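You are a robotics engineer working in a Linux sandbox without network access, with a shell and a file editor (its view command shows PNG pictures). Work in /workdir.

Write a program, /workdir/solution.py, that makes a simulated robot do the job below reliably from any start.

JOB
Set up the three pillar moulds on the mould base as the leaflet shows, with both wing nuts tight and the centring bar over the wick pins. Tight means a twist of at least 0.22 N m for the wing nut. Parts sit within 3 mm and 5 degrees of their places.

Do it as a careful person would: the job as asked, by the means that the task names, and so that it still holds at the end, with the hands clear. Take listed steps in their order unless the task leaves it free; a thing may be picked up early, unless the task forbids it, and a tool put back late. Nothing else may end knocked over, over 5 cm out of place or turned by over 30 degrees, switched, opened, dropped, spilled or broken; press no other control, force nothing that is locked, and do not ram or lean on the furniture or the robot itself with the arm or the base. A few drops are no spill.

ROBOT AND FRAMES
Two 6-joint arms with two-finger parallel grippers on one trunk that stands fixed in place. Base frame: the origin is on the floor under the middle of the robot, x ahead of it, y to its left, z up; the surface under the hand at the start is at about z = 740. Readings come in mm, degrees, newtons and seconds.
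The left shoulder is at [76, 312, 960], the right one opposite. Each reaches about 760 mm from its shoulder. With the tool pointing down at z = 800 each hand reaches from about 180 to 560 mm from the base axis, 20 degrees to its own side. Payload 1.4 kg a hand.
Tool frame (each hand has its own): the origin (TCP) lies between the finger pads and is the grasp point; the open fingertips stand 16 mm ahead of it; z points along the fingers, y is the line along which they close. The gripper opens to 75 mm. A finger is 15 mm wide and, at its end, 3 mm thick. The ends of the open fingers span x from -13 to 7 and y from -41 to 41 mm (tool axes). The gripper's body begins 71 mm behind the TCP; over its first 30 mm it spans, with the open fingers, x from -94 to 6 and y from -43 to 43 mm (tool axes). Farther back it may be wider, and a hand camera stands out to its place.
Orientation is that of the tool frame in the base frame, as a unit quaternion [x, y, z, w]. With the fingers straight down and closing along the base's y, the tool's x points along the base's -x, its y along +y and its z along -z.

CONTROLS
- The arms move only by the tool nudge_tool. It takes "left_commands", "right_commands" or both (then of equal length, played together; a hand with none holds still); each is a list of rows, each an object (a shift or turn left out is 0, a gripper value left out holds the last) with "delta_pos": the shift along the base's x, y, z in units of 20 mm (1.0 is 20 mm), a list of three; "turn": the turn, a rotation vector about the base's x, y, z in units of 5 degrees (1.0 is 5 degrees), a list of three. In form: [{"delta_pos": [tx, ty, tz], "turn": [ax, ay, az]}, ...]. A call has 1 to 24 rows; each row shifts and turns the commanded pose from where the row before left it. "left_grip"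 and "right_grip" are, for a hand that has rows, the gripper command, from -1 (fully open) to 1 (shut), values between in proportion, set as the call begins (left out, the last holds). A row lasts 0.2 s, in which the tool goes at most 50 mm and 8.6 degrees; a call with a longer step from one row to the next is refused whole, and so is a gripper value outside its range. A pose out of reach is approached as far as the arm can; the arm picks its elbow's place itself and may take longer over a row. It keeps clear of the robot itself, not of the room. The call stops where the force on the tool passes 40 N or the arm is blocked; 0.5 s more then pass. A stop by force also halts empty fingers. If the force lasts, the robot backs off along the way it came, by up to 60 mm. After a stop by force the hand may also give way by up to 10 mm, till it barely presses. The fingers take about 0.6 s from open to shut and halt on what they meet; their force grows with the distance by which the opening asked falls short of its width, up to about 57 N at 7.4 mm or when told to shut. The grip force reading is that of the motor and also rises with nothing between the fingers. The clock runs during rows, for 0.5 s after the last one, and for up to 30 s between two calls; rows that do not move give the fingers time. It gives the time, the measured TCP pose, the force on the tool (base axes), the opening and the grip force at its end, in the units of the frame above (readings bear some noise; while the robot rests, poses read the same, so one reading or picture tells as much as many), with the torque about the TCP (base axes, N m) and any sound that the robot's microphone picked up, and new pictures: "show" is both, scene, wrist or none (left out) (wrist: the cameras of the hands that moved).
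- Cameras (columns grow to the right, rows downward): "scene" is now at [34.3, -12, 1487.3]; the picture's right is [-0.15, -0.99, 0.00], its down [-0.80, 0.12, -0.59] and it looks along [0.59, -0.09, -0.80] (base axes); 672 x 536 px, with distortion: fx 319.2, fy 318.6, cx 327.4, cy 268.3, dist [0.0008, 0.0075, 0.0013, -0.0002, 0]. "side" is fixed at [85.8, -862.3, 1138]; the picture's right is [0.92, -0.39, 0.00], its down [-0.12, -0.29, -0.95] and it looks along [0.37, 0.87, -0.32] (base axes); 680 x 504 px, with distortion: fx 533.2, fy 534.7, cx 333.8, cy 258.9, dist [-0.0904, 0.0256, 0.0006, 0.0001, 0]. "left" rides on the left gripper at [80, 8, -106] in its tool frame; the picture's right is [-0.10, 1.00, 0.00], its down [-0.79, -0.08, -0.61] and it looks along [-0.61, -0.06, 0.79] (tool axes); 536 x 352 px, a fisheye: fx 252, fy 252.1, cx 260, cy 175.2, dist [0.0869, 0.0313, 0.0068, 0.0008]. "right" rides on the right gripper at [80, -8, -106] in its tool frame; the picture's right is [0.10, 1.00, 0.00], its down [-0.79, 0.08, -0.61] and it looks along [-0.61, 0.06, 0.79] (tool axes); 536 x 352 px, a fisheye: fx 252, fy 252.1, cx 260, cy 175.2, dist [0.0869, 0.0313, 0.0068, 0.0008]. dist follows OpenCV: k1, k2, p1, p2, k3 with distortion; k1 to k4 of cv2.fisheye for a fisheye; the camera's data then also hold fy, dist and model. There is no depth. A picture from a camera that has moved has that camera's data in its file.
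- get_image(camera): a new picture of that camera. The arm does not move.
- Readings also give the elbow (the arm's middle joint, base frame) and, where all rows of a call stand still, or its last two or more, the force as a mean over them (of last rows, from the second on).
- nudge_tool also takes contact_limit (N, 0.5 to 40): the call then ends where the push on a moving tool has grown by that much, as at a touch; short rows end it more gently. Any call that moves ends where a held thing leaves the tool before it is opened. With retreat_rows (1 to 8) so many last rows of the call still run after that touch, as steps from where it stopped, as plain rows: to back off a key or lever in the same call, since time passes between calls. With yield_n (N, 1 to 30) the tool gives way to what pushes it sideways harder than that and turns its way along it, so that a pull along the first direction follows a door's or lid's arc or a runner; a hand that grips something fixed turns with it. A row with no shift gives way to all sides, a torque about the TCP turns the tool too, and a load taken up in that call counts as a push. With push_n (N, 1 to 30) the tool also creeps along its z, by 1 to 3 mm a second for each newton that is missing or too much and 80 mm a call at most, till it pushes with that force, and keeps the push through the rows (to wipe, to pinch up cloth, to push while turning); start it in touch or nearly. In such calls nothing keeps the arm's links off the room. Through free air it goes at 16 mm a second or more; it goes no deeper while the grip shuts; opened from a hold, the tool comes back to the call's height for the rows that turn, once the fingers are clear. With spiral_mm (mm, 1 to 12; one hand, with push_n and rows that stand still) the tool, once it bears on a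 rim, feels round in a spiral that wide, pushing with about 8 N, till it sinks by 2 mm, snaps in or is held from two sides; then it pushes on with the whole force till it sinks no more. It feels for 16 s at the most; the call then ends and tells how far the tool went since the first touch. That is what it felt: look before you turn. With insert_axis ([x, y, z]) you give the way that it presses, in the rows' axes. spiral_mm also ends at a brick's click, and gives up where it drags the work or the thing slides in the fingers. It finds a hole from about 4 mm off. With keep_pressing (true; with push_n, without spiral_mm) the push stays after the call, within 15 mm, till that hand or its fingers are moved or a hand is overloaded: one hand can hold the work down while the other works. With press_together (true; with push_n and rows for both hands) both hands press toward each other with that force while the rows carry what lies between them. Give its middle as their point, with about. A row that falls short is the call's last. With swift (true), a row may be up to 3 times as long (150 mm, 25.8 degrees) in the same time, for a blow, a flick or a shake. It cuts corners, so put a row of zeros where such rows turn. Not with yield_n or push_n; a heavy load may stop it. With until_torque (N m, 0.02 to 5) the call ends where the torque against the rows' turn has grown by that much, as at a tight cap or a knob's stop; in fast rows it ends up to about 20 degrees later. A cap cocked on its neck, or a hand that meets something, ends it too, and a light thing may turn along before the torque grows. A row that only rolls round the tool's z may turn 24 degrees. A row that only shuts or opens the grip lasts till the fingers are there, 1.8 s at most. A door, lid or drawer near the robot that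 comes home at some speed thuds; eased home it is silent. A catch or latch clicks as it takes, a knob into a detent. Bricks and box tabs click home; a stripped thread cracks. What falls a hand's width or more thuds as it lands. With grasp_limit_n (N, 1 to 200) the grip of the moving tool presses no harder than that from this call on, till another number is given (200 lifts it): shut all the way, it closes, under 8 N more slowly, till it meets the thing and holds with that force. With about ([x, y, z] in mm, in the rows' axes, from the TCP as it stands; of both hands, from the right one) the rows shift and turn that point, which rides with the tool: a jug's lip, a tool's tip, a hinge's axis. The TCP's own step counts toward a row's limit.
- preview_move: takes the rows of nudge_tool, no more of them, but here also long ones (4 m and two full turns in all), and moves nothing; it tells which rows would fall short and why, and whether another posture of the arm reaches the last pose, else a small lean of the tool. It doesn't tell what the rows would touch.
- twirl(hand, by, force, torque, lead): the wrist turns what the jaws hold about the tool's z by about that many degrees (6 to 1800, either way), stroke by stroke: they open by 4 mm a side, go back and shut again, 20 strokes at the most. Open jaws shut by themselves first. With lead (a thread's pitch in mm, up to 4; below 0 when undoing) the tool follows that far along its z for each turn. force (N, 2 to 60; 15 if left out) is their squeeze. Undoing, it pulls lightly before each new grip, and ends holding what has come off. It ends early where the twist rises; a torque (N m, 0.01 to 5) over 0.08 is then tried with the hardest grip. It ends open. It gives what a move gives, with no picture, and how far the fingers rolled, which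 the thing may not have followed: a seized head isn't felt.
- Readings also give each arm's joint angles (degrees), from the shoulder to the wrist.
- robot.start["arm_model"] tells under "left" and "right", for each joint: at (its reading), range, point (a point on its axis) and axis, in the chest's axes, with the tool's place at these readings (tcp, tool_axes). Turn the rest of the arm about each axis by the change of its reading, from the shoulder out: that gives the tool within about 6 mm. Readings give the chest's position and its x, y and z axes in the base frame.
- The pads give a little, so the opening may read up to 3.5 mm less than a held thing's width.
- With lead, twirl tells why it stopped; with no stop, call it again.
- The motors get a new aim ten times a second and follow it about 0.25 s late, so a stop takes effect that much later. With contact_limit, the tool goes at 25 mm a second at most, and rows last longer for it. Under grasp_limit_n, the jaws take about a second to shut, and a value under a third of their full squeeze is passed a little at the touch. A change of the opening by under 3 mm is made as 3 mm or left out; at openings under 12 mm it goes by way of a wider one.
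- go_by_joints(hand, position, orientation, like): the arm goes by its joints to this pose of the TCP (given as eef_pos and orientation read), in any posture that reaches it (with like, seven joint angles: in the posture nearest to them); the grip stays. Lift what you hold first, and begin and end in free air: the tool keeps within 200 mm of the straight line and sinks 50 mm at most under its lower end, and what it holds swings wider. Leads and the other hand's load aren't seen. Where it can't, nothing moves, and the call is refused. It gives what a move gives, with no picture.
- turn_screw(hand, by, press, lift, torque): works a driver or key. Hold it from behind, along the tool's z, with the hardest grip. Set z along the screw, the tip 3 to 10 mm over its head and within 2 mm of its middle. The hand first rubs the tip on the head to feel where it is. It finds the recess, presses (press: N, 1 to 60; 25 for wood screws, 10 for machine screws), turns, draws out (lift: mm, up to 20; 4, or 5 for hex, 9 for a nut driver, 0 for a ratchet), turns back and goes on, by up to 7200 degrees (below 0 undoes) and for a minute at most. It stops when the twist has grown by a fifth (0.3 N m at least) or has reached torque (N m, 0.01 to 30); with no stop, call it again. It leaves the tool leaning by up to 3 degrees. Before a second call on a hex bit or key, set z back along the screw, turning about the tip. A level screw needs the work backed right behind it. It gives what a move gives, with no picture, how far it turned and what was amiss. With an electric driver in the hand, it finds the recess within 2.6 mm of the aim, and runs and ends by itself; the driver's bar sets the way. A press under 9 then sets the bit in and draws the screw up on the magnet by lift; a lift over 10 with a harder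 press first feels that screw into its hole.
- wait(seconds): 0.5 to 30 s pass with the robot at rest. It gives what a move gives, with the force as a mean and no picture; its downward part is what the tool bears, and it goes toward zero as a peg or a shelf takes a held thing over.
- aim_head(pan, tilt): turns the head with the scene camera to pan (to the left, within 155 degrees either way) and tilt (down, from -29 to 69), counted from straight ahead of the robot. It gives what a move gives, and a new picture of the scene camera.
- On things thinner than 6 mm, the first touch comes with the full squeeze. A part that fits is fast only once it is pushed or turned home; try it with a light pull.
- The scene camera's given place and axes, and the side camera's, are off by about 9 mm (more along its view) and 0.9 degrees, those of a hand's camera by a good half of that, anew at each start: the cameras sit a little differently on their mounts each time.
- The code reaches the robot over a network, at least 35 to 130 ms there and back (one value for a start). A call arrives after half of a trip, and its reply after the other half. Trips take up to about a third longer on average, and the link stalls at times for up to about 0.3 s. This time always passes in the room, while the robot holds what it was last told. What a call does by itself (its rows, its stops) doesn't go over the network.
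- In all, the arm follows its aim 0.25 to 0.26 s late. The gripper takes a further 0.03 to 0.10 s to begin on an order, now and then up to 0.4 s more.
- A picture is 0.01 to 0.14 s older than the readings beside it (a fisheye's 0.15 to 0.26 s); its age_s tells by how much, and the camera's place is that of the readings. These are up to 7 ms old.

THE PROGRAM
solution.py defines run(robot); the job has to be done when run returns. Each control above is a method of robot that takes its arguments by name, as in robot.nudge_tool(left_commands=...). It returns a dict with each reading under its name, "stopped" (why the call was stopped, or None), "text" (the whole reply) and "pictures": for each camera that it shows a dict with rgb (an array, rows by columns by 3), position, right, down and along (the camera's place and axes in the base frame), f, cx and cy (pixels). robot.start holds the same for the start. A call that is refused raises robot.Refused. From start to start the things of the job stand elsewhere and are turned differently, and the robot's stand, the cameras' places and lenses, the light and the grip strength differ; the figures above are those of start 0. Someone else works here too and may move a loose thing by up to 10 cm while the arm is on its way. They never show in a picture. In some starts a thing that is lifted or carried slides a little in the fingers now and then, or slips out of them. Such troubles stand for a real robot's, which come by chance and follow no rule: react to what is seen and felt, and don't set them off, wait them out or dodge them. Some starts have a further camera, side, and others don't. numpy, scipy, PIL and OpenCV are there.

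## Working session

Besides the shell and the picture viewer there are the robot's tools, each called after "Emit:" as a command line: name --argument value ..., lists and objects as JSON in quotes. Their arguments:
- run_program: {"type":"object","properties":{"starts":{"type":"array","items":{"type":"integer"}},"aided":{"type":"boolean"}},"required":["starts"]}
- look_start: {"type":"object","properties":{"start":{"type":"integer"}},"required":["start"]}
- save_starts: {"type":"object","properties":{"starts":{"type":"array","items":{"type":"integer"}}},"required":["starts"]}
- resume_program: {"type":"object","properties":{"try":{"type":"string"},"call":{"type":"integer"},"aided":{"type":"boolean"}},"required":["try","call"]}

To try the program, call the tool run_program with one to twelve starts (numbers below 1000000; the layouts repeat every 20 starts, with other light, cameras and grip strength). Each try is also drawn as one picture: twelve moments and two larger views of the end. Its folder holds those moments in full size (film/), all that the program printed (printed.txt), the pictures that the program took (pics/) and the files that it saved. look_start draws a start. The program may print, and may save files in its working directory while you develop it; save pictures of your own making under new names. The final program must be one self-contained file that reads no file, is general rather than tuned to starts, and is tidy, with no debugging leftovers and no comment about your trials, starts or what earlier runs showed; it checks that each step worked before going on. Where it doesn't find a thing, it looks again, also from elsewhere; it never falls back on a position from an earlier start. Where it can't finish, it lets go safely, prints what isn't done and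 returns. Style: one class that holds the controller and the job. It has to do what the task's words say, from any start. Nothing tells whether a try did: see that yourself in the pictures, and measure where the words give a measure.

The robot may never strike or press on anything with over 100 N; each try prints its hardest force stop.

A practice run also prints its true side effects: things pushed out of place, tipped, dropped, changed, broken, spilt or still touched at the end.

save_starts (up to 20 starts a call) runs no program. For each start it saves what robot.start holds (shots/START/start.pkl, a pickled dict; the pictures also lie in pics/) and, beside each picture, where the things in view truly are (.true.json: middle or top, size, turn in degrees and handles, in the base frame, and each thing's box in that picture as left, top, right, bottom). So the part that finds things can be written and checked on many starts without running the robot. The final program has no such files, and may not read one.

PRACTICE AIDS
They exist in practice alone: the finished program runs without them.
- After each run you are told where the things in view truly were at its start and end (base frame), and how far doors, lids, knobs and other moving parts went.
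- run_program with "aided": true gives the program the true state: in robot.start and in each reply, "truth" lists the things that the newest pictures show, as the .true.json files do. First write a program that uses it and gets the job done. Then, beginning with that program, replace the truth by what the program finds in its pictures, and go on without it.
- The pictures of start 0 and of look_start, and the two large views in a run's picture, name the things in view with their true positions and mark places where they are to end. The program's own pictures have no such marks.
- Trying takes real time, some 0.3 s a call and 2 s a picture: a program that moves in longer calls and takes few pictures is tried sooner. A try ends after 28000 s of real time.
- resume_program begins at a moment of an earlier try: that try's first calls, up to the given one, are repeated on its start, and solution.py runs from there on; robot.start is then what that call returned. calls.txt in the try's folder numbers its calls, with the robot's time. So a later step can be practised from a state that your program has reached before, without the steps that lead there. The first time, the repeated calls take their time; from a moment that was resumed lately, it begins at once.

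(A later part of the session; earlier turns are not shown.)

```bash
cd /workdir && cat src/ctl.py
```

```text
from seek import *
#--
ERROR_SPREAD = np.array([[5, 5, 12, .8, .8, .8], [.7, .7, .7, 2.5, 2, 2.5], [.1, .04, .04, .25, .3, .3], [8, 8, 3, .5, .4, .1]])
PLAY = np.array([.1, 0, 0, 0, 0, .07])
FRICTION = np.array([.11, .3, .18, .22, .22, .19])
BACK, TALL = 45., BOARD + 80
FINGER = np.array([(6.5, 17.5, -36), (6.5, 7.05, -11), (6.5, 2.2, 16), (6.5, 0, 16), (-7.6, 0, 16), (-20.8, 0, 0), (-34.7, 0, -24)])
TIGHT = .42
ASIDE = np.array([(0, 0), (0, 0), (1.8, 0), (-1.8, 0), (0, 1.4), (0, -1.4), (3.4, 0), (-3.4, 0), (2, 2), (-2, 2), (-2, -2), (2, -2)])
Setback = RuntimeError


class Moulds:
    def __init__(self, robot):
        self.robot, self.now = robot, robot.start
        self.arms = self.left, self.right = [make_arm(robot.start, side) for side in ('left', 'right')]
        for arm, other in self.arms, self.arms[::-1]:
            arm.neighbour = np.array([other.points[0], put(forward(other, other.parked), -45 * X)])[:, :2]
            arm.cast = colour_cast(robot.start['pictures'][arm.side])
            arm.view = make_view(robot.start['pictures'][arm.side], arm.cast)
            arm.given = inv(reading(self.now, arm.side)) @ arm.view.T
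            arm.q = np.array(self.now[arm.side + '_joint angles'])[JOINTS]
            arm.play, arm.lead = np.zeros((2, 6))
            arm.opening, arm.held, arm.sights, arm.marks = 75., None, [], []
            set_errors(arm, np.zeros((4, 6)))
        self.chance = np.random.default_rng(0)
        self.errors, self.floor, self.changed, self.slots = np.zeros(60), TABLE, True, [-69.5, 0, 69.5]
        self.base, self.plate, self.bar = make_base(), make_plate(), make_bar()
        self.boards = [make_board('seal board', ((80, 106), (-95, 95), (9, 31))),
                       make_board('clamp board', *[((x - 3.8, x + 3.8), (-106, 2), (9, 18)) for x in (-60.4, 60.4)])]
        self.seals, self.pins, self.tubes = ([make(size) for size in SIZES] for make in (make_seal, make_pin, make_tube))
        self.nuts = [make_nut(x) for x in (-POST, POST)]
        self.parts = [*self.seals, *self.pins, *self.tubes, self.plate, *self.nuts, self.bar]
        self.landmarks = [self.base, *self.boards]
        self.furniture = [make_leaflet(), make_tray()]
        self.shelf = make_thing('shelf', None, [block((-900, -60), (350, 1200), (0, 800))])
        body = [make_thing('trunk', None, [block((-200, 150), (-500, 500), (800, 890))], T=frame())]
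        body += [make_thing('shoulder', None, [drum(62, 890, 1010)], T=frame(arm.points[0] * [1, 1, 0])) for arm in self.arms]
        self.things = [*self.landmarks, *self.parts, *self.furniture, self.shelf, *body]

    # Moving

    def call(self, name, **arguments):
        self.now = getattr(self.robot, name)(**arguments)
        for arm in self.arms:
            q = np.array(self.now[arm.side + '_joint angles'])[JOINTS]
            arm.q, arm.play = q, np.clip(arm.play + arm.q - q, -PLAY, PLAY)
        return self.now['stopped'] or 'the pose is out of reach' * ('out of reach' in self.now['text'])

    def come_to_rest(self, arm):
        """Wait till the arm has stopped swinging."""
        for _ in range(20):
            before = reading(self.now, arm.side)
            self.call('wait', seconds=.5)
            if np.linalg.norm(gap(reading(self.now, arm.side), before)) < .6:
                break

    def pose(self, arm):
        """Where the tool truly is."""
        return carried(arm, arm.q, arm.play) @ inv(forward(arm, arm.q)) @ reading(self.now, arm.side)

    def steer(self, arm, postures, rest=2, **options):
        """Move the arm's aim through the postures; gives why it was stopped, if it was."""
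        aims = [forward(arm, joints(arm, self.pose(arm)) + arm.lead)]
        for q in postures:
            aims += list(between(aims[-1], forward(arm, q), 49, 8.5))
        steps = [gap(B, A) for A, B in zip(aims, aims[1:])] + [np.zeros(6)] * rest
        arm.lead = np.zeros(6)
        for first in range(0, len(steps), 24):
            rows = [{'delta_pos': (d[:3] / 20).tolist(), 'turn': (d[3:] / 5).tolist()} for d in steps[first:first + 24]]
            stopped = self.call('nudge_tool', **{arm.side + '_commands': rows}, **options)
            if stopped or (first + 24 >= len(steps) and arm.q[2] < 38):
                self.come_to_rest(arm)
            if arm.held:
                self.feel_hold(arm)
            if stopped:
                return stopped
        arm.lead = postures[-1] - joints(arm, self.pose(arm))

    def feel_hold(self, arm):
        """Notice a part that has left the fingers, and may then have dropped into its place, or has turned in them."""
        held, opening = arm.held, self.now[arm.side + '_opening']
        if opening < 1:
            home, arm.held = self.base.T @ held.part.home, None
            held.part.T = home if np.linalg.norm((self.pose(arm) @ held.T - home)[:2, 3]) < 50 else None
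            raise Setback('it slipped out of the fingers')
        if opening < held.width - 3:
            held.width = opening
            raise Setback('it has turned in the fingers')

    def follow(self, arm, path, rest=2, touch=False, pace=2.5, **options):
        """Lead the tool through the poses, allowing for the lag that friction gives each joint.

        The elbow turns by pace degrees a row at most. A stretched arm swings, so it goes slower and in a move of its own."""
        q = joints(arm, np.r_[[self.pose(arm)], path])
        counts = abs(np.diff(q[:, 2])) / np.interp(q[1:, 2], [25, 60], [pace / 2, pace])
        q = np.concatenate([q[:1], *(np.linspace(a, b, int(n) + 2)[1:] for a, b, n in zip(q, q[1:], counts))])
        lags = [np.clip(arm.lead, -FRICTION, FRICTION)]
        for step in np.diff(q, axis=0):
            lags.append(np.clip(lags[-1] + 3 * step, -FRICTION, FRICTION))
        stretched = q[:-1, 2] < (46 if q[:, 2].min() < 36 and np.ptp(q[:, 2]) > 25 else 0)
        for leg in np.split((q + lags - lags[0] + arm.lead)[1:], 1 + np.flatnonzero(np.diff(stretched))):
            stopped = self.steer(arm, leg, rest, **options)
            if stopped and (options or 'force' in stopped or np.linalg.norm((carried(arm, leg[-1]) - self.pose(arm))[:3, 3]) > 25):
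                break
            stopped = None
        if not touch:
            arm.lead = np.clip(arm.lead, -FRICTION, FRICTION)
            if stopped and not options:
                raise Setback(stopped)
        return stopped

    def bear(self, arm, T, point, force, shake=0., drift=0.):
        """Aim at a pose so that the arm pushes there with a force, circling sideways so that nothing jams."""
        q = joints(arm, T)
        start, end = joints(arm, self.pose(arm)) + arm.lead, q + drift + strain(arm, q, put(T, point), force)
        way = np.array([(start + end) / 2, end])
        if shake:
            radius = np.array([.5, 1, 1, 1, 1, 1, 1, .8, .6, .3, 0])[:, None] * shake
            a = np.radians(np.arange(len(radius)) * 60)
            circle = joints(arm, frames(T[:3, 3] + radius * np.c_[np.cos(a), np.sin(a), 0 * a], T[:3, :3])) - q
            way = np.r_[way[:1], end + circle]
        return self.steer(arm, way, 1)

    def relax(self, arm):
        """Take the load off the arm where it stands."""
        self.bear(arm, self.pose(arm), np.zeros(3), np.zeros(3))

    def line(self, arm, T, step=8., **options):
        return self.follow(arm, between(self.pose(arm), T, step, step / 2), **options)

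    def settle(self, arm, T, within=1., tries=4, point=(0, 0, 0)):
        """Go to a pose near by, and make up for the joints' softness till the tool's point is there."""
        for _ in range(tries):
            at = self.pose(arm)
            if np.linalg.norm((put(T, point) - put(at, point)) * [1, 1, .5]) < within and np.linalg.norm(gap(T, at)[3:]) < 1:
                break
            self.line(arm, T)

    def back_off(self, arm, back=BACK):
        """Draw the hand back along its fingers, less far where the arm would come to its limits."""
        way = self.pose(arm) @ frames(np.outer(np.linspace(-back, -20, 6), Z), np.eye(3))
        self.line(arm, way[np.minimum(room(arm, joints(arm, way)), 0).argmax()], 10)

    def grip(self, arm, opening, force=200):
        arm.opening = float(round(opening))
        self.call('nudge_tool', **{arm.side + '_commands': [{}], arm.side + '_grip': 1 - arm.opening / 37.5}, grasp_limit_n=force)
        return self.now[arm.side + '_opening']

    def clearance(self, arm, poses, opening=None, skip=None, touch=False, floor=TABLE):
        """The least distance of the hand, and of what it holds, from the things around, for each pose."""
        balls = hand_balls(arm.opening if opening is None else opening)
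        if touch:
            balls = balls - np.outer(np.interp(balls[:, 2], [-15, 5], [0, 4]), [0, 0, 0, 1])
        if arm.held:
            skip = arm.held.part
            edges = put(arm.held.T, np.concatenate([s.edges[::5, :3] for s in skip.shape if s.sign > 0]))
            balls = np.r_[balls, np.insert(edges[::1 + len(edges) // 150], 3, 1, axis=1)]
        P = np.einsum('nij,mj->nmi', poses[:, :3, :3], balls[:, :3]) + poses[:, None, :3, 3]
        motor = [[*(arm.wrist + (arm.points[4] - arm.wrist) * k), 1] for k in (1, 1.7)]
        P = np.concatenate([P, (links(arm, inverse(arm, poses))[3] @ np.transpose(motor))[:, :3].swapaxes(1, 2)], 1)
        radius = np.r_[balls[:, 3], 40, 40]
        return np.minimum(self.least_gap(P, radius, skip), (P[..., 2] - radius).min(1) - np.maximum(floor, self.floor))

    def headroom(self, arm, poses, opening, skip):
        """The least distance from the tall loose parts of a hand that sinks under each pose, as it does on starting off."""
        balls = hand_balls(opening)
        P = np.einsum('nij,mj->nmi', poses[:, :3, :3], balls[:, :3]) + poses[:, None, :3, 3] - 10 * Z
        tall = [p for p in self.tubes + self.pins if p.T is not None and not p.seated and p is not skip and abs(p.T[2, 2]) > .5]
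        return np.min([np.full(len(P), 99.), *((distance(p, P) - balls[:, 3]).min(1) for p in tall)], 0)

    def least_gap(self, P, radius, skip):
        """The least distance from the things for each row of balls."""
        least = (P[..., 2] - TABLE - radius).min(1)
        middle = P.mean(1)
        size = np.linalg.norm(P - middle[:, None], axis=2).max(1)
        for thing in self.things:
            if thing.T is not None and thing is not skip:
                near = distance(thing, middle) < size + np.minimum(least, 60) + np.max(radius)
                if near.any():
                    least[near] = np.minimum(least[near], (distance(thing, P[near]) - radius).min(1))
        return least

    def raised(self, arm, T, rise, least=2.):
        """The posture with the tool that much higher, drawn toward the shoulder as far as its reach needs."""
        inward = unit((arm.points[0] - T[:3, 3]) * [1, 1, 0])
        q = joints(arm, frames(T[:3, 3] + Z * rise + np.outer(np.arange(0, 200, 10), inward), T[:3, :3]))
        fine = np.flatnonzero(room(arm, q) > least)
        return q[fine[0]] if len(fine) else joints(arm, T)

    def travel(self, arm, T, margin=20.):
        """Go to a pose by the lowest way that keeps clear of the things."""
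        best, ends = None, [(E, min(2, room(arm, joints(arm, E)) - .1)) for E in (self.pose(arm), T)]
        for height in (0, 830, 870, 910, 950, 990, 1030, 1070):
            tops = [self.raised(arm, E, max(0, height - E[2, 3]), least) for E, least in ends]
            stations = [joints(arm, self.pose(arm)), *tops, joints(arm, T)]
            q = np.concatenate([np.linspace(a, b, 41) for a, b in zip(stations, stations[1:])])
            path = carried(arm, q)
            effort = np.maximum(np.linalg.norm(np.diff(path[:, :3, 3], axis=0), axis=1) / 38,
                                np.linalg.norm(turn_of(path[1:, :3, :3] @ path[:-1, :3, :3].swapaxes(1, 2)), axis=1) / 7)
            effort = np.r_[0, effort.cumsum()] + 1e-9 * np.arange(len(q))

            def sampled(n):
                return carried(arm, np.transpose([np.interp(np.linspace(0, effort[-1], n), effort, j) for j in q.T]))
            path = sampled(int(effort[-1] * 3) + 3)
            away = path[:, None, :3, 3] - path[[0, -1], :3, 3]
            free = self.clearance(arm, path, floor=np.where(np.linalg.norm(away[..., :2], axis=2).min(1) > 80, TALL - 15, TABLE))
            away = np.linalg.norm(away, axis=2) * .3
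            spare = (free - np.minimum(margin, (free[[0, -1]] + away - 1).min(1))).min()
            if best is None or spare > best[0]:
                best = spare, sampled(int(effort[-1]) + 2)[1:]
            if spare >= 0:
                break
        return self.follow(arm, best[1], rest=3, pace=12)

    def park(self, arm):
        self.travel(arm, carried(arm, arm.parked))

    def make_way(self, arm):
        """Get the other arm out of this one's way."""
        other = self.left if arm is self.right else self.right
        if abs(other.q[1:5] - FOLDED).max() > 10:
            self.park(other)
        return arm

    def nearest(self, point):
        return self.make_way(min(self.arms, key=lambda arm: np.linalg.norm(arm.points[0] - point)))

    def fold(self, arm):
        """Draw the hand in toward its shoulder, so that it swings clear of the furniture at the side."""
        self.follow(arm, carried(arm, np.linspace(arm.q, [arm.q[0], *FOLDED, arm.q[5]], 7)[1:]), rest=0, pace=12)

    # Seeing

    def around(self, thing, T, skip=()):
        """The shapes and poses of the things that may hide a part of this one at T."""
        return [(t.shape, t.T) for t in self.things if t is not thing and t.T is not None and t.shape
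                and all(t is not s for s in skip) and distance(t, T[None, :3, 3])[0] < (150 if thing.grasps else 240)]

    def refit(self, thing, views, reach, doubt, slack=.01, mates=(), **tries):
        """Find a thing near its pose; mates are things that are fixed to it."""
        others, mates = self.around(thing, thing.T, mates), [(t.shape, inv(thing.T) @ t.T) for t in mates]
        T = slide(views, thing.shape, thing.T, reach, others, mates, **tries)
        return max((fit(views, thing.shape, start, doubt, others, prior=thing.T, slack=slack, mates=mates) for start in (T, thing.T)),
                   key=lambda f: f.score - .004 * ((gap(f.T, thing.T) / doubt) ** 2).sum())

    def blind(self, arm):
        """The part of the hand's picture that the hand itself may fill."""
        hand = np.zeros(arm.view.size[::-1], np.uint8)
        finger = np.r_[FINGER, [(-70, 0, -40), (6.5, 0, -71), (6.5, 32, -60)]] + Y * self.now[arm.side + '_opening'] / 2
        body = [(x, y, z) for x in (-94, 10) for y in (-75, 0, 75) for z in (-58, -110)]
        for points in (finger, finger * [1, -1, 1], body):
            cv2.fillConvexPoly(hand, cv2.convexHull(lens(arm.view, put(inv(arm.mount), points)).astype(np.int32)), 1)
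        return cv2.dilate(hand, np.ones((9, 9)))

    def snap(self, arm):
        """A picture of the hand's camera."""
        self.come_to_rest(arm)
        v = make_view(self.robot.get_image(camera=arm.side)['pictures'][arm.side], arm.cast)
        v.T = self.pose(arm) @ arm.mount
        if arm.held:
            arm.held.part.T = self.pose(arm) @ arm.held.T
        dark = (v.smooth.max(2) < .55 * v.level) & (np.ptp(v.smooth, axis=2) < .12 * v.level)
        v.free = 1 - cv2.dilate(cv2.morphologyEx(self.blind(arm) & dark, cv2.MORPH_OPEN, np.ones((3, 3))), np.ones((7, 7)))
        return v

    def look(self, arm, at, trust=12):
        """A picture of a place; the base or the board next to it shows where the hand is, better than the joints do.

        If they differ by more than trust (mm), it is the landmark that has moved."""
        arm.foot = arm.stand
        v = self.snap(arm)
        mark = min(self.landmarks, key=lambda t: distance(t, at[None])[0])
        riders = [p for p in self.parts if p.T is not None and (p.seated if mark is self.base else distance(mark, p.T[None, :3, 3])[0] < 10)]
        mates = [p for p in riders if p.seated and p.kind in ('seal', 'plate')]

        def shift(found):
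            d = gap(found.T, mark.T) * [1, 1, 0, 0, 0, 1]
            return d, np.linalg.norm(d * [1, 1, 0, 0, 0, 3])
        found = self.refit(mark, [v], 9, [2, 2, 2, .4, .4, .4], mates=mates)
        lost = found.score < .5 and found.seen > 400
        if lost or shift(found)[1] > trust:
            loose = self.refit(mark, [v], 75 if lost else 15, [40, 40, 2, .4, .4, 15], mates=mates,
                               turns=range(-20, 21, 5) if lost else (-3, 0, 3), level=True)
            d, size = shift(loose)
            if size > trust and loose.seen > 400 and loose.score > max(.55, found.score + (.1 if size > 15 else -.02)):
                found, motion = loose, moved(mark.T, d) @ inv(mark.T)
                for thing in mark, *riders:
                    thing.T = motion @ thing.T
                if arm.held and mark is self.base:
                    raise Setback('the base has moved')
        v.placed = found.score > .45
        if v.placed:
            arm.foot = mark.T @ inv(found.T) @ arm.foot
        v.T = self.pose(arm) @ arm.mount
        return v

    def vantages(self, arm, target, ranges, margin):
        """Tool poses that look at a point, the most upright first."""
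        azimuth = angle(Z, X, target - arm.points[0])
        side, tilt, roll, stand = spread((-75, -50, -25, 0, 25, 50, 75), (0, 15, 30, 45, 60), range(-135, 136, 45), ranges)
        R = pointing(azimuth + side, tilt, roll)
        poses = frames(target - R[:, :, 2] * stand[:, None], R)[np.argsort(tilt + abs(roll) + abs(side), kind='stable')]
        poses = poses[(room(arm, joints(arm, poses)) > 6) & (poses[:, :3, :3] @ arm.mount[:3, 3] @ Z > 20)]
        return poses[self.clearance(arm, poses) > margin]

    def outlooks(self, arm, middle, count):
        """High tool poses that together show all the table around a point from several sides."""
        poses = np.concatenate([self.vantages(arm, middle + 90 * d, (230, 290), 40) for d in ring(1, 0, n=4)])
        eyes = poses @ arm.mount
        x, y = spread(*[np.arange(-240, 241, 40)] * 2)
        ground = np.c_[x, y, 0 * x] + middle
        C = np.einsum('nmi,nij->nmj', ground - eyes[:, None, :3, 3], eyes[:, :3, :3])
        worth = sample(np.pad(1 - self.blind(arm)[1:-1, 1:-1], 1), lens(arm.view, C)) * np.minimum(
            350 * (eyes[:, 2, 3:] - TABLE) / (C * C).sum(2), 1)
        need, chosen = np.exp(-(x * x + y * y) / 300 ** 2), []
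        for _ in range(count):
            chosen.append((worth @ need).argmax())
            need *= 1 - .6 * worth[chosen[-1]]
            worth *= np.minimum(np.linalg.norm(eyes[:, :3, 3] - eyes[chosen[-1], :3, 3], axis=1, keepdims=True) / 120, 1)
        return poses[sorted(chosen, key=lambda i: joints(arm, poses[i])[5])]

    def adjust(self, guesses):
        """Fit the arms' errors and the landmarks' places to all sights of them and of the fingers."""
        def misses(x):
            places = x[48:].reshape(3, 4)
            for mark, guess, d in zip(self.landmarks, guesses, places):
                mark.T = moved(guess, np.r_[d[:3], 0, 0, d[3]])
            shared = places.mean(0) * [1, 1, 0, 0]
            out = [shared / 20, ((places - shared) / [10, 10, .3, 4]).ravel()]
            for arm, errors in zip(self.arms, x[:48].reshape(2, 4, 6)):
                set_errors(arm, errors)
                out.append((errors / ERROR_SPREAD).ravel())
                if arm.sights:
                    q, play, rest, seen, weight, known = map(np.array, zip(*[(s.q, s.play, s.rest, s.T, s.weight, s.mark.T) for s in arm.sights]))
                    out.append((weight @ gap(carried(arm, q, play) @ rest @ arm.mount @ seen, known)[..., None]).ravel())
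                out += [((lens(m.view, put(inv(arm.mount), m.P)) - m.uv) * m.normal).sum(1) * m.weight for m in arm.marks]
            return np.concatenate(out)
        self.errors = least_squares(misses, self.errors, loss='soft_l1', f_scale=2, max_nfev=7).x
        return misses(self.errors)

    def sight(self, arm, s, reach):
        """Note where a shot shows its landmark, and which way round the base fits it better."""
        v, shape = s.view, s.mark.shape
        v.T = carried(arm, s.q, s.play) @ s.rest @ arm.mount
        T = slide([v], shape, s.mark.T, reach, turns=(-4, 0, 4))
        starts = [slide([v], shape, frame((T - v.T)[:3, 3] * nearer) @ T, 9, turns=(-2, 0, 2)) for nearer in (-.06, -.03, .03)]

        def best(starts):
            return max((fit([v], shape, T, [20] * 3 + [5] * 3, reaches=(6, 5, 3, 2, 2)) for T in starts), key=lambda f: f.score)
        found, s.reversed = best([s.mark.T, T, *starts]), 0.
        if s.mark is self.base:
            other = best([found.T @ ROUND[12]])
            other.T, s.reversed = other.T @ ROUND[12], other.score - found.score
            found = other if s.reversed > 0 else found
        if found.score > .5 and found.seen > 500:
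            doubt = 4 * np.linalg.inv(found.info) + np.diag([.4, .4, .4, .12, .12, .15]) ** 2
            s.T, s.weight = inv(v.T) @ found.T, np.linalg.cholesky(np.linalg.inv(doubt)).T
            arm.sights.append(s)

    def mark_fingers(self, arm, v, opening, reach):
        """Where the view shows the edges of the fingers."""
        corners = FINGER + Y * (opening / 2 + .5)
        P, along = np.concatenate([
            [np.linspace(a, b, 2 * n + 1)[1::2], np.tile(unit(b - a), (n, 1))]
            for i, n in ((0, 14), (1, 10), (2, 3), (4, 9), (5, 10)) for a, b in (corners[i:i + 2], corners[i:i + 2] * [1, -1, 1])], 1)
        uv = lens(v, put(inv(arm.mount), P))
        normal = unit((lens(v, put(inv(arm.mount), P + along / 10)) - uv)[:, ::-1] * [1, -1])
        offset, weight = match(v, Bag(uv=uv, normal=normal, line=np.zeros(len(P), bool), channels=np.array([CHANNELS[None]])), reach)
        return Bag(view=v, P=P, uv=uv + normal * offset[:, None], normal=normal, weight=weight * 2 / reach)

    def round_trip(self, arm):
        """Tool poses that look at the base in postures as unlike each other as can be."""
        far = np.linalg.norm(self.base.T[:2, 3] - arm.points[0, :2]) > 600
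        poses = self.vantages(arm, self.base.T[:3, 3] + 40 * Z, (130, 170, 220) if far else (100, 130, 170), 40)
        q = joints(arm, poses) * [2, .5, .5, 1, 1.5, .6]
        chosen = [0]
        while len(chosen) < min(10, len(q)):
            chosen.append(np.linalg.norm(q[:, None] - q[chosen], axis=2).min(1).argmax())
        return poses[[0] + sorted(chosen[1:], key=lambda i: q[i, 5])]

    def calibrate(self):
        """Look at the boards and the base from many postures, and learn how the arms and cameras truly sit."""
        self.floor, guesses = TALL, [mark.T for mark in self.landmarks]
        rigid = [(thing, thing.T) for thing in (*self.furniture, *self.pins) if thing.T is not None]
        for arm, board in zip(self.arms, self.boards):
            shots = []
            for mark in board, self.base:
                for T in self.outlooks(arm, board.T[:3, 3], 5) if mark is board else self.round_trip(arm):
                    self.travel(arm, T, 35)
                    shots.append(Bag(view=self.snap(arm), mark=mark, q=arm.q, play=arm.play,
                                     rest=inv(forward(arm, arm.q)) @ reading(self.now, arm.side)))
                    self.sight(arm, shots[-1], 60 if len(arm.sights) < 2 else 36)
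                    self.adjust(guesses)
                    for thing, first in rigid:
                        thing.T = frame(self.errors[48:].reshape(3, 4)[:, :3].mean(0)) @ first
            arm.sights = []
            for shot in shots:
                self.sight(arm, shot, 12)
            fingers = make_view({**self.robot.start['pictures'][arm.side],
                                 'rgb': np.percentile([s.view.rgb for s in shots], 75, axis=0).astype(np.uint8)})
            for reach in (10, 6, 4, 2, 2):
                arm.marks = [self.mark_fingers(arm, fingers, 75, reach)]
                self.adjust(guesses)
            for shot in shots:
                del shot.view
            self.park(arm)
            if len(arm.sights) < 7:
                raise Setback(f'the {arm.side} camera does not make out the base and its board')
        if sum(s.reversed for arm in self.arms for s in arm.sights) > 0:
            self.base.T = self.base.T @ ROUND[12]
        self.slots.sort(reverse=bool(self.base.T[1, 0] > 0))
```

```bash
cd /workdir && cat src/find.py
```

```text
from ctl import *
#--
    # Finding

    def level_under(self, P):
        """The height of the table, board, base or seated plate under the points."""
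        z = np.full(len(P), TABLE)
        for mark in self.landmarks + [self.plate] * bool(self.plate.seated):
            if mark.T is not None:
                Q = put(inv(mark.T), P)
                for b in mark.blocks[mark.blocks[:, 6] == 0]:
                    z[(abs(Q[:, :2] - b[:2]) < b[3:5]).all(1)] = (mark.T[2, 3] if mark.grasps else TABLE) + b[2] + b[5]
        return z

    def laid(self, part, T):
        """The nearest pose in which the part rests flat, and whether it then lies wholly on one level."""
        if part.kind == 'pin' and abs(T[2, 2]) > .8:
            return frame([*T[:2, 3], BOARD + 2], T[:3, :3]), True
        if part.kind == 'tube' and T[2, 2] < -.7:
            T = T @ part.same[-1]
        lean = min(part.leans, key=lambda a: abs(np.degrees(np.arccos(T[2, 2])) - a))
        way = np.cross(Z, T[:3, 2]) if lean else T[:3, 0]
        if lean and part.kind == 'nut':
            way = T[:3, 0] * np.sign(T[:3, 0] @ way)
        flat = frame(R=spin(Z, angle(Z, X, way))) @ resting(part, turn(X * lean))
        flat = frame((middle_of(part, T) - middle_of(part, flat)) * [1, 1, 0]) @ flat
        levels = self.level_under(put(flat, np.concatenate([s.edges[:, :3] for s in part.shape])))
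        return frame(Z * levels.max()) @ flat, np.ptp(levels) < 1

    def tumble(self, part, middle, views):
        """Find how a nut lies, by trying all ways against the spans of its silhouettes."""
        ways, sightings = unit(ring(1, 0, n=16))[:, :2].T, []
        for v in views:
            _, labels, _, centres = cv2.connectedComponentsWithStats((v.channels[..., 4] > 120 * BRASSY).astype(np.uint8))
            scale = v.f[0] / np.linalg.norm(v.T[:3, 3] - middle)
            near = np.linalg.norm(centres - pixel(v, middle), axis=1) < 20 * scale
            uv = np.argwhere(np.isin(labels, 1 + np.flatnonzero(near[1:])))[:, ::-1]
            if len(uv) > 60 * scale ** 2:
                sightings.append((v, (uv @ ways).max(0) + .5))
        if len(sightings) < 2:
            return Bag(T=frame(middle), score=0., seen=0.)
        across = [np.eye(3) - np.outer(*[ray(v, ways @ span / 8)] * 2) for v, span in sightings]
        middle = np.linalg.solve(sum(across) + np.eye(3) / 1e3, sum(a @ v.T[:3, 3] for a, (v, _) in zip(across, sightings)) + middle / 1e3)
        R = Rotation.random(4000, random_state=1).as_matrix()
        points = np.concatenate([s.points[::1 + len(s.points) // 20] for s in part.shape])
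        centre = points[(points @ R[:, 0].T).argmax(0)].mean(0)
        points = (points - centre) @ R.swapaxes(1, 2) + middle
        misses = [(pixel(v, points) @ ways).max(1) - span for v, span in sightings]
        cost = sum(((m - m @ ways.T @ ways / 8) ** 2).mean(1) for m in misses)
        return max((fit(views, part.shape, frame(middle, R[i]) @ frame(-centre), [3, 3, 3, 15, 15, 15], reaches=(4, 3, 3, 2, 2), slack=.5)
                    for i in np.argsort(cost)[:8]), key=lambda f: f.score)

    def candidate(self, thing, T, views):
        """Fit a thing whose footprint has been seen at T."""
        if thing.kind == 'nut':
            return self.tumble(thing, T[:3, 3] + (BOARD + 4) * Z, views)
        T = frame(TABLE * Z) @ T
        if not thing.grasps:
            f = fit(views, thing.shape, slide(views, thing.shape, T, 12), [20, 20, 10, 1, 1, 4], reaches=(6, 5, 3, 2, 2), prior=T)
            f.T = frame(at_height(views[0], pixel(views[0], f.T[:3, 3]), TABLE), spin(Z, angle(Z, X, f.T[:3, 0])))
            return f
        T[2, 3] += self.level_under(middle_of(thing, T)[None])[0] - TABLE + 9 * (thing.kind == 'plate')
        starts = [T, T @ ROUND[12]] if thing.kind == 'plate' else [T]
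        others = self.around(thing, T)
        return max((fit(views, thing.shape, slide(views, thing.shape, S, 12, others, turns=(-8, 0, 8), level=True), [4, 4, 4, 6, 6, 6],
                        others, (4, 3, 3, 2, 2), slack=.7) for S in starts), key=lambda f: f.score)

    def search(self, things, views, zone):
        """Find things of one kind in a zone of the table, by their footprints first and then by their edges."""
        found, first = [], things[0]
        for known in self.things:
            if known.T is not None and first.grasps and not (known is self.base and first.kind in ('seal', 'nut', 'plate')):
                zone = zone & (distance(known, np.insert(GROUND, 2, BOARD + 10, axis=2)) > 0)
        for k, (_, height, tint, _) in enumerate(first.looks):
            field = chart(views, TABLE + 4 + height, tint)
            for thing in things[:1] if first.kind in ('nut', 'pin') else things:
                lean, _, _, yaws = thing.looks[k]
                rest = resting(thing, turn(X * lean)) if thing.footprint is None else frame()
                footprint = put(rest, corners(thing))[:, :2] if thing.footprint is None else np.array(thing.footprint, float)
                for likeness, T in matches(field, footprint, yaws, zone, len(things) + 5):
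                    f = self.candidate(thing, T @ rest, views)
                    f.worth = f.score * min(1, f.seen / 60) + .15 * min(likeness, 1.4)
                    found += [(f, t) for t in things if t.name == thing.name or t.kind == 'pin']
        for f, thing in sorted(found, key=lambda pair: -pair[0].worth):
            taken = any(t.T is not None and distance(t, middle_of(thing, f.T)[None])[0] < (0 if t.kind == 'board' else 4)
                        for t in self.things if t.kind != 'board' or t.kind != thing.kind)
            phantom = any(np.linalg.norm(f.T[:3, 3] - p) < 12 for p in thing.phantoms)
            if thing.T is None and f.worth > thing.sure and not taken and not phantom:
                thing.T = f.T

    def find_bench(self):
        """Find the base, the boards and what stands behind them with the head's camera."""
        x, y = np.moveaxis(GROUND, 2, 0)
        for pan, tilt in (-8, 58), (-25, 52), (12, 52), (-8, 45):
            self.call('aim_head', pan=pan, tilt=tilt)
            picture = self.now['pictures']['scene']
            views = [make_view(picture, colour_cast(picture))]
            if self.base.T is None:
                self.search([self.base], views, x < 700)
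            if self.base.T is not None:
                ahead, left = self.base.T[:2, 3]
                for thing, zone in zip(self.boards + self.furniture, (y > left + 100, y < left - 100, x > ahead + 90, x > ahead + 90)):
                    if thing.T is None:
                        self.search([thing], views, zone)
            if all(t.T is not None for t in self.landmarks + self.furniture):
                break
        if any(t.T is None for t in self.landmarks):
            raise Setback('the base and the boards are not all in sight')
        self.shelf.T = frame(self.boards[0].T[:3, 3])
        self.rack_pins()

    def rack_pins(self):
        for pin, y in zip(self.pins, self.slots):
            if not pin.seated:
                pin.T = self.boards[0].T @ frame([91.5, y, 11])

    def miss_moved(self, views, skip=None):
        """Forget the loose parts that the views should show and do not."""
        for part in self.parts:
            if part.T is not None and not part.seated and part is not skip:
                found = fit(views, part.shape, part.T, [4, 4, 3, 8, 8, 8], self.around(part, part.T), (6, 4, 3, 2, 2), slack=1)
                if found.seen > 200 and found.score < .25:
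                    part.T, self.changed = None, True

    def survey(self, afresh):
        """Look over the table from above and find the loose parts; afresh, from new sides and trusting nothing."""
        self.floor, views = TALL, []
        middles = [mark.T[:3, 3] + afresh * self.chance.uniform(-70, 70, 3) * [1, 1, 0] for mark in self.boards + [self.base] * afresh]
        for part in self.parts:
            if afresh and not part.seated:
                part.T = None
        self.rack_pins()
        for middle in middles:
            arm = self.nearest(middle)
            for i, T in enumerate(self.outlooks(arm, middle, 5)):
                self.travel(arm, T, 35)
                views.append(self.look(arm, middle, 12 if i else 6))
        leaflet = self.furniture[0]
        if leaflet.T is not None:
            T = slide(views, leaflet.shape, leaflet.T, 24, turns=(-4, -2, 0, 2, 4), level=True)
            found = fit(views, leaflet.shape, T, [9, 9, .3, .2, .2, 3], reaches=(6, 4, 3, 2), slack=2)
            leaflet.T = found.T if found.score > .5 else leaflet.T
        self.miss_moved(views)
        zone = np.min([np.linalg.norm(GROUND - middle[:2], axis=2) for middle in middles], 0) < 350
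        for kind in ('plate', 'seal', 'nut', 'tube', 'bar', 'pin'):
            lost = [p for p in self.parts if p.kind == kind and p.T is None]
            if lost:
                self.search(lost, views, zone)
        self.floor, self.changed = TABLE, False

    def locate(self, part):
        """Make sure that the part's place is known, and that of the others after a change."""
        for again in range(4):
            if part.T is None or self.changed:
                self.survey(again > 0)
            if part.T is None:
                part.phantoms = []
        if part.T is None:
            raise LookupError(f'the {part.name} is nowhere to be seen')

    def two_views(self, middle, skip=None):
        """Close views of a point from two sides."""
        arm = self.nearest(middle)
        poses = self.vantages(arm, middle, (80, 110, 140), 20)
        if not len(poses):
            raise Setback('it lies out of reach')
        eyes = (poses @ arm.mount)[:, :3, 3]
        sights = unit(eyes - middle)
        cost = np.interp(self.least_gap(np.linspace(eyes, middle + 0 * eyes, 30, axis=1)[:, :-3], 0, skip), [0, 20], [2, 0])
        cost += np.arange(len(poses)) / len(poses) + np.linalg.norm(eyes - middle, axis=1) / 200 + self.chance.uniform(0, .2, len(poses))
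        views = []
        for i in cost.argmin(), (cost + 5 * np.maximum(sights @ sights[cost.argmin()], .6)).argmin():
            self.travel(arm, poses[i])
            views.append(self.look(arm, middle, 12 if views else 5))
        return views

    def slid(self, part, views, found):
        """The better fit, if there is one, of a long part that has been slid along itself and so matches a wrong fit in most edges."""
        length = max((found.T[:3, :3] * np.ptp(corners(part), axis=0)).T * [1, 1, 0], key=np.linalg.norm)
        if np.linalg.norm(length) < 70:
            return found
        others = self.around(part, found.T)
        rival = max((fit(views, part.shape, frame(s * unit(length)) @ found.T, [3] * 6, others, (5, 3, 2), slack=.5)
                     for s in range(-104, 105, 6) if abs(s) > 7), key=lambda f: (f.score - .4) * f.seen)
        better = (rival.score - .4) * rival.seen > max(found.score - .3, .1) * found.seen
        return rival if better and np.linalg.norm((rival.T - found.T)[:3, 3]) > 12 else found

    def inspect(self, part):
        """Look at a loose part from two sides and find how it lies."""
        views = self.two_views(middle_of(part, part.T), part)
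        first, middle = part.T, middle_of(part, part.T)
        fits = [self.tumble(part, middle, views)] if part.kind == 'nut' else []
        for part.T in self.laid(part, first)[0], first:
            fits.append(self.refit(part, views, 12, [6, 6, 3, 8, 8, 8], .5))
        if max(f.score for f in fits) < .5:
            part.T = slide(views, part.shape, first, 45, self.around(part, first), turns=range(-15, 16, 5), level=True)
            fits.append(self.refit(part, views, 6, [6, 6, 3, 8, 8, 8], .5))
        found = self.slid(part, views, max(fits, key=lambda f: f.score))
        T, even = self.laid(part, found.T)
        flat = fit(views, part.shape, T, [4, 4, .5, .4, .4, 6], self.around(part, T), (5, 4, 3, 2, 2), slack=.7)
        part.T = flat.T if flat.score > found.score - (.15 if even else .02) else found.T
        self.miss_moved(views, part)
        if max(flat.score, found.score) < .35:
            part.T, part.phantoms = None, [*part.phantoms, first[:3, 3]]
        if part.T is None or self.changed:
            raise Setback('things are not where they were')
```

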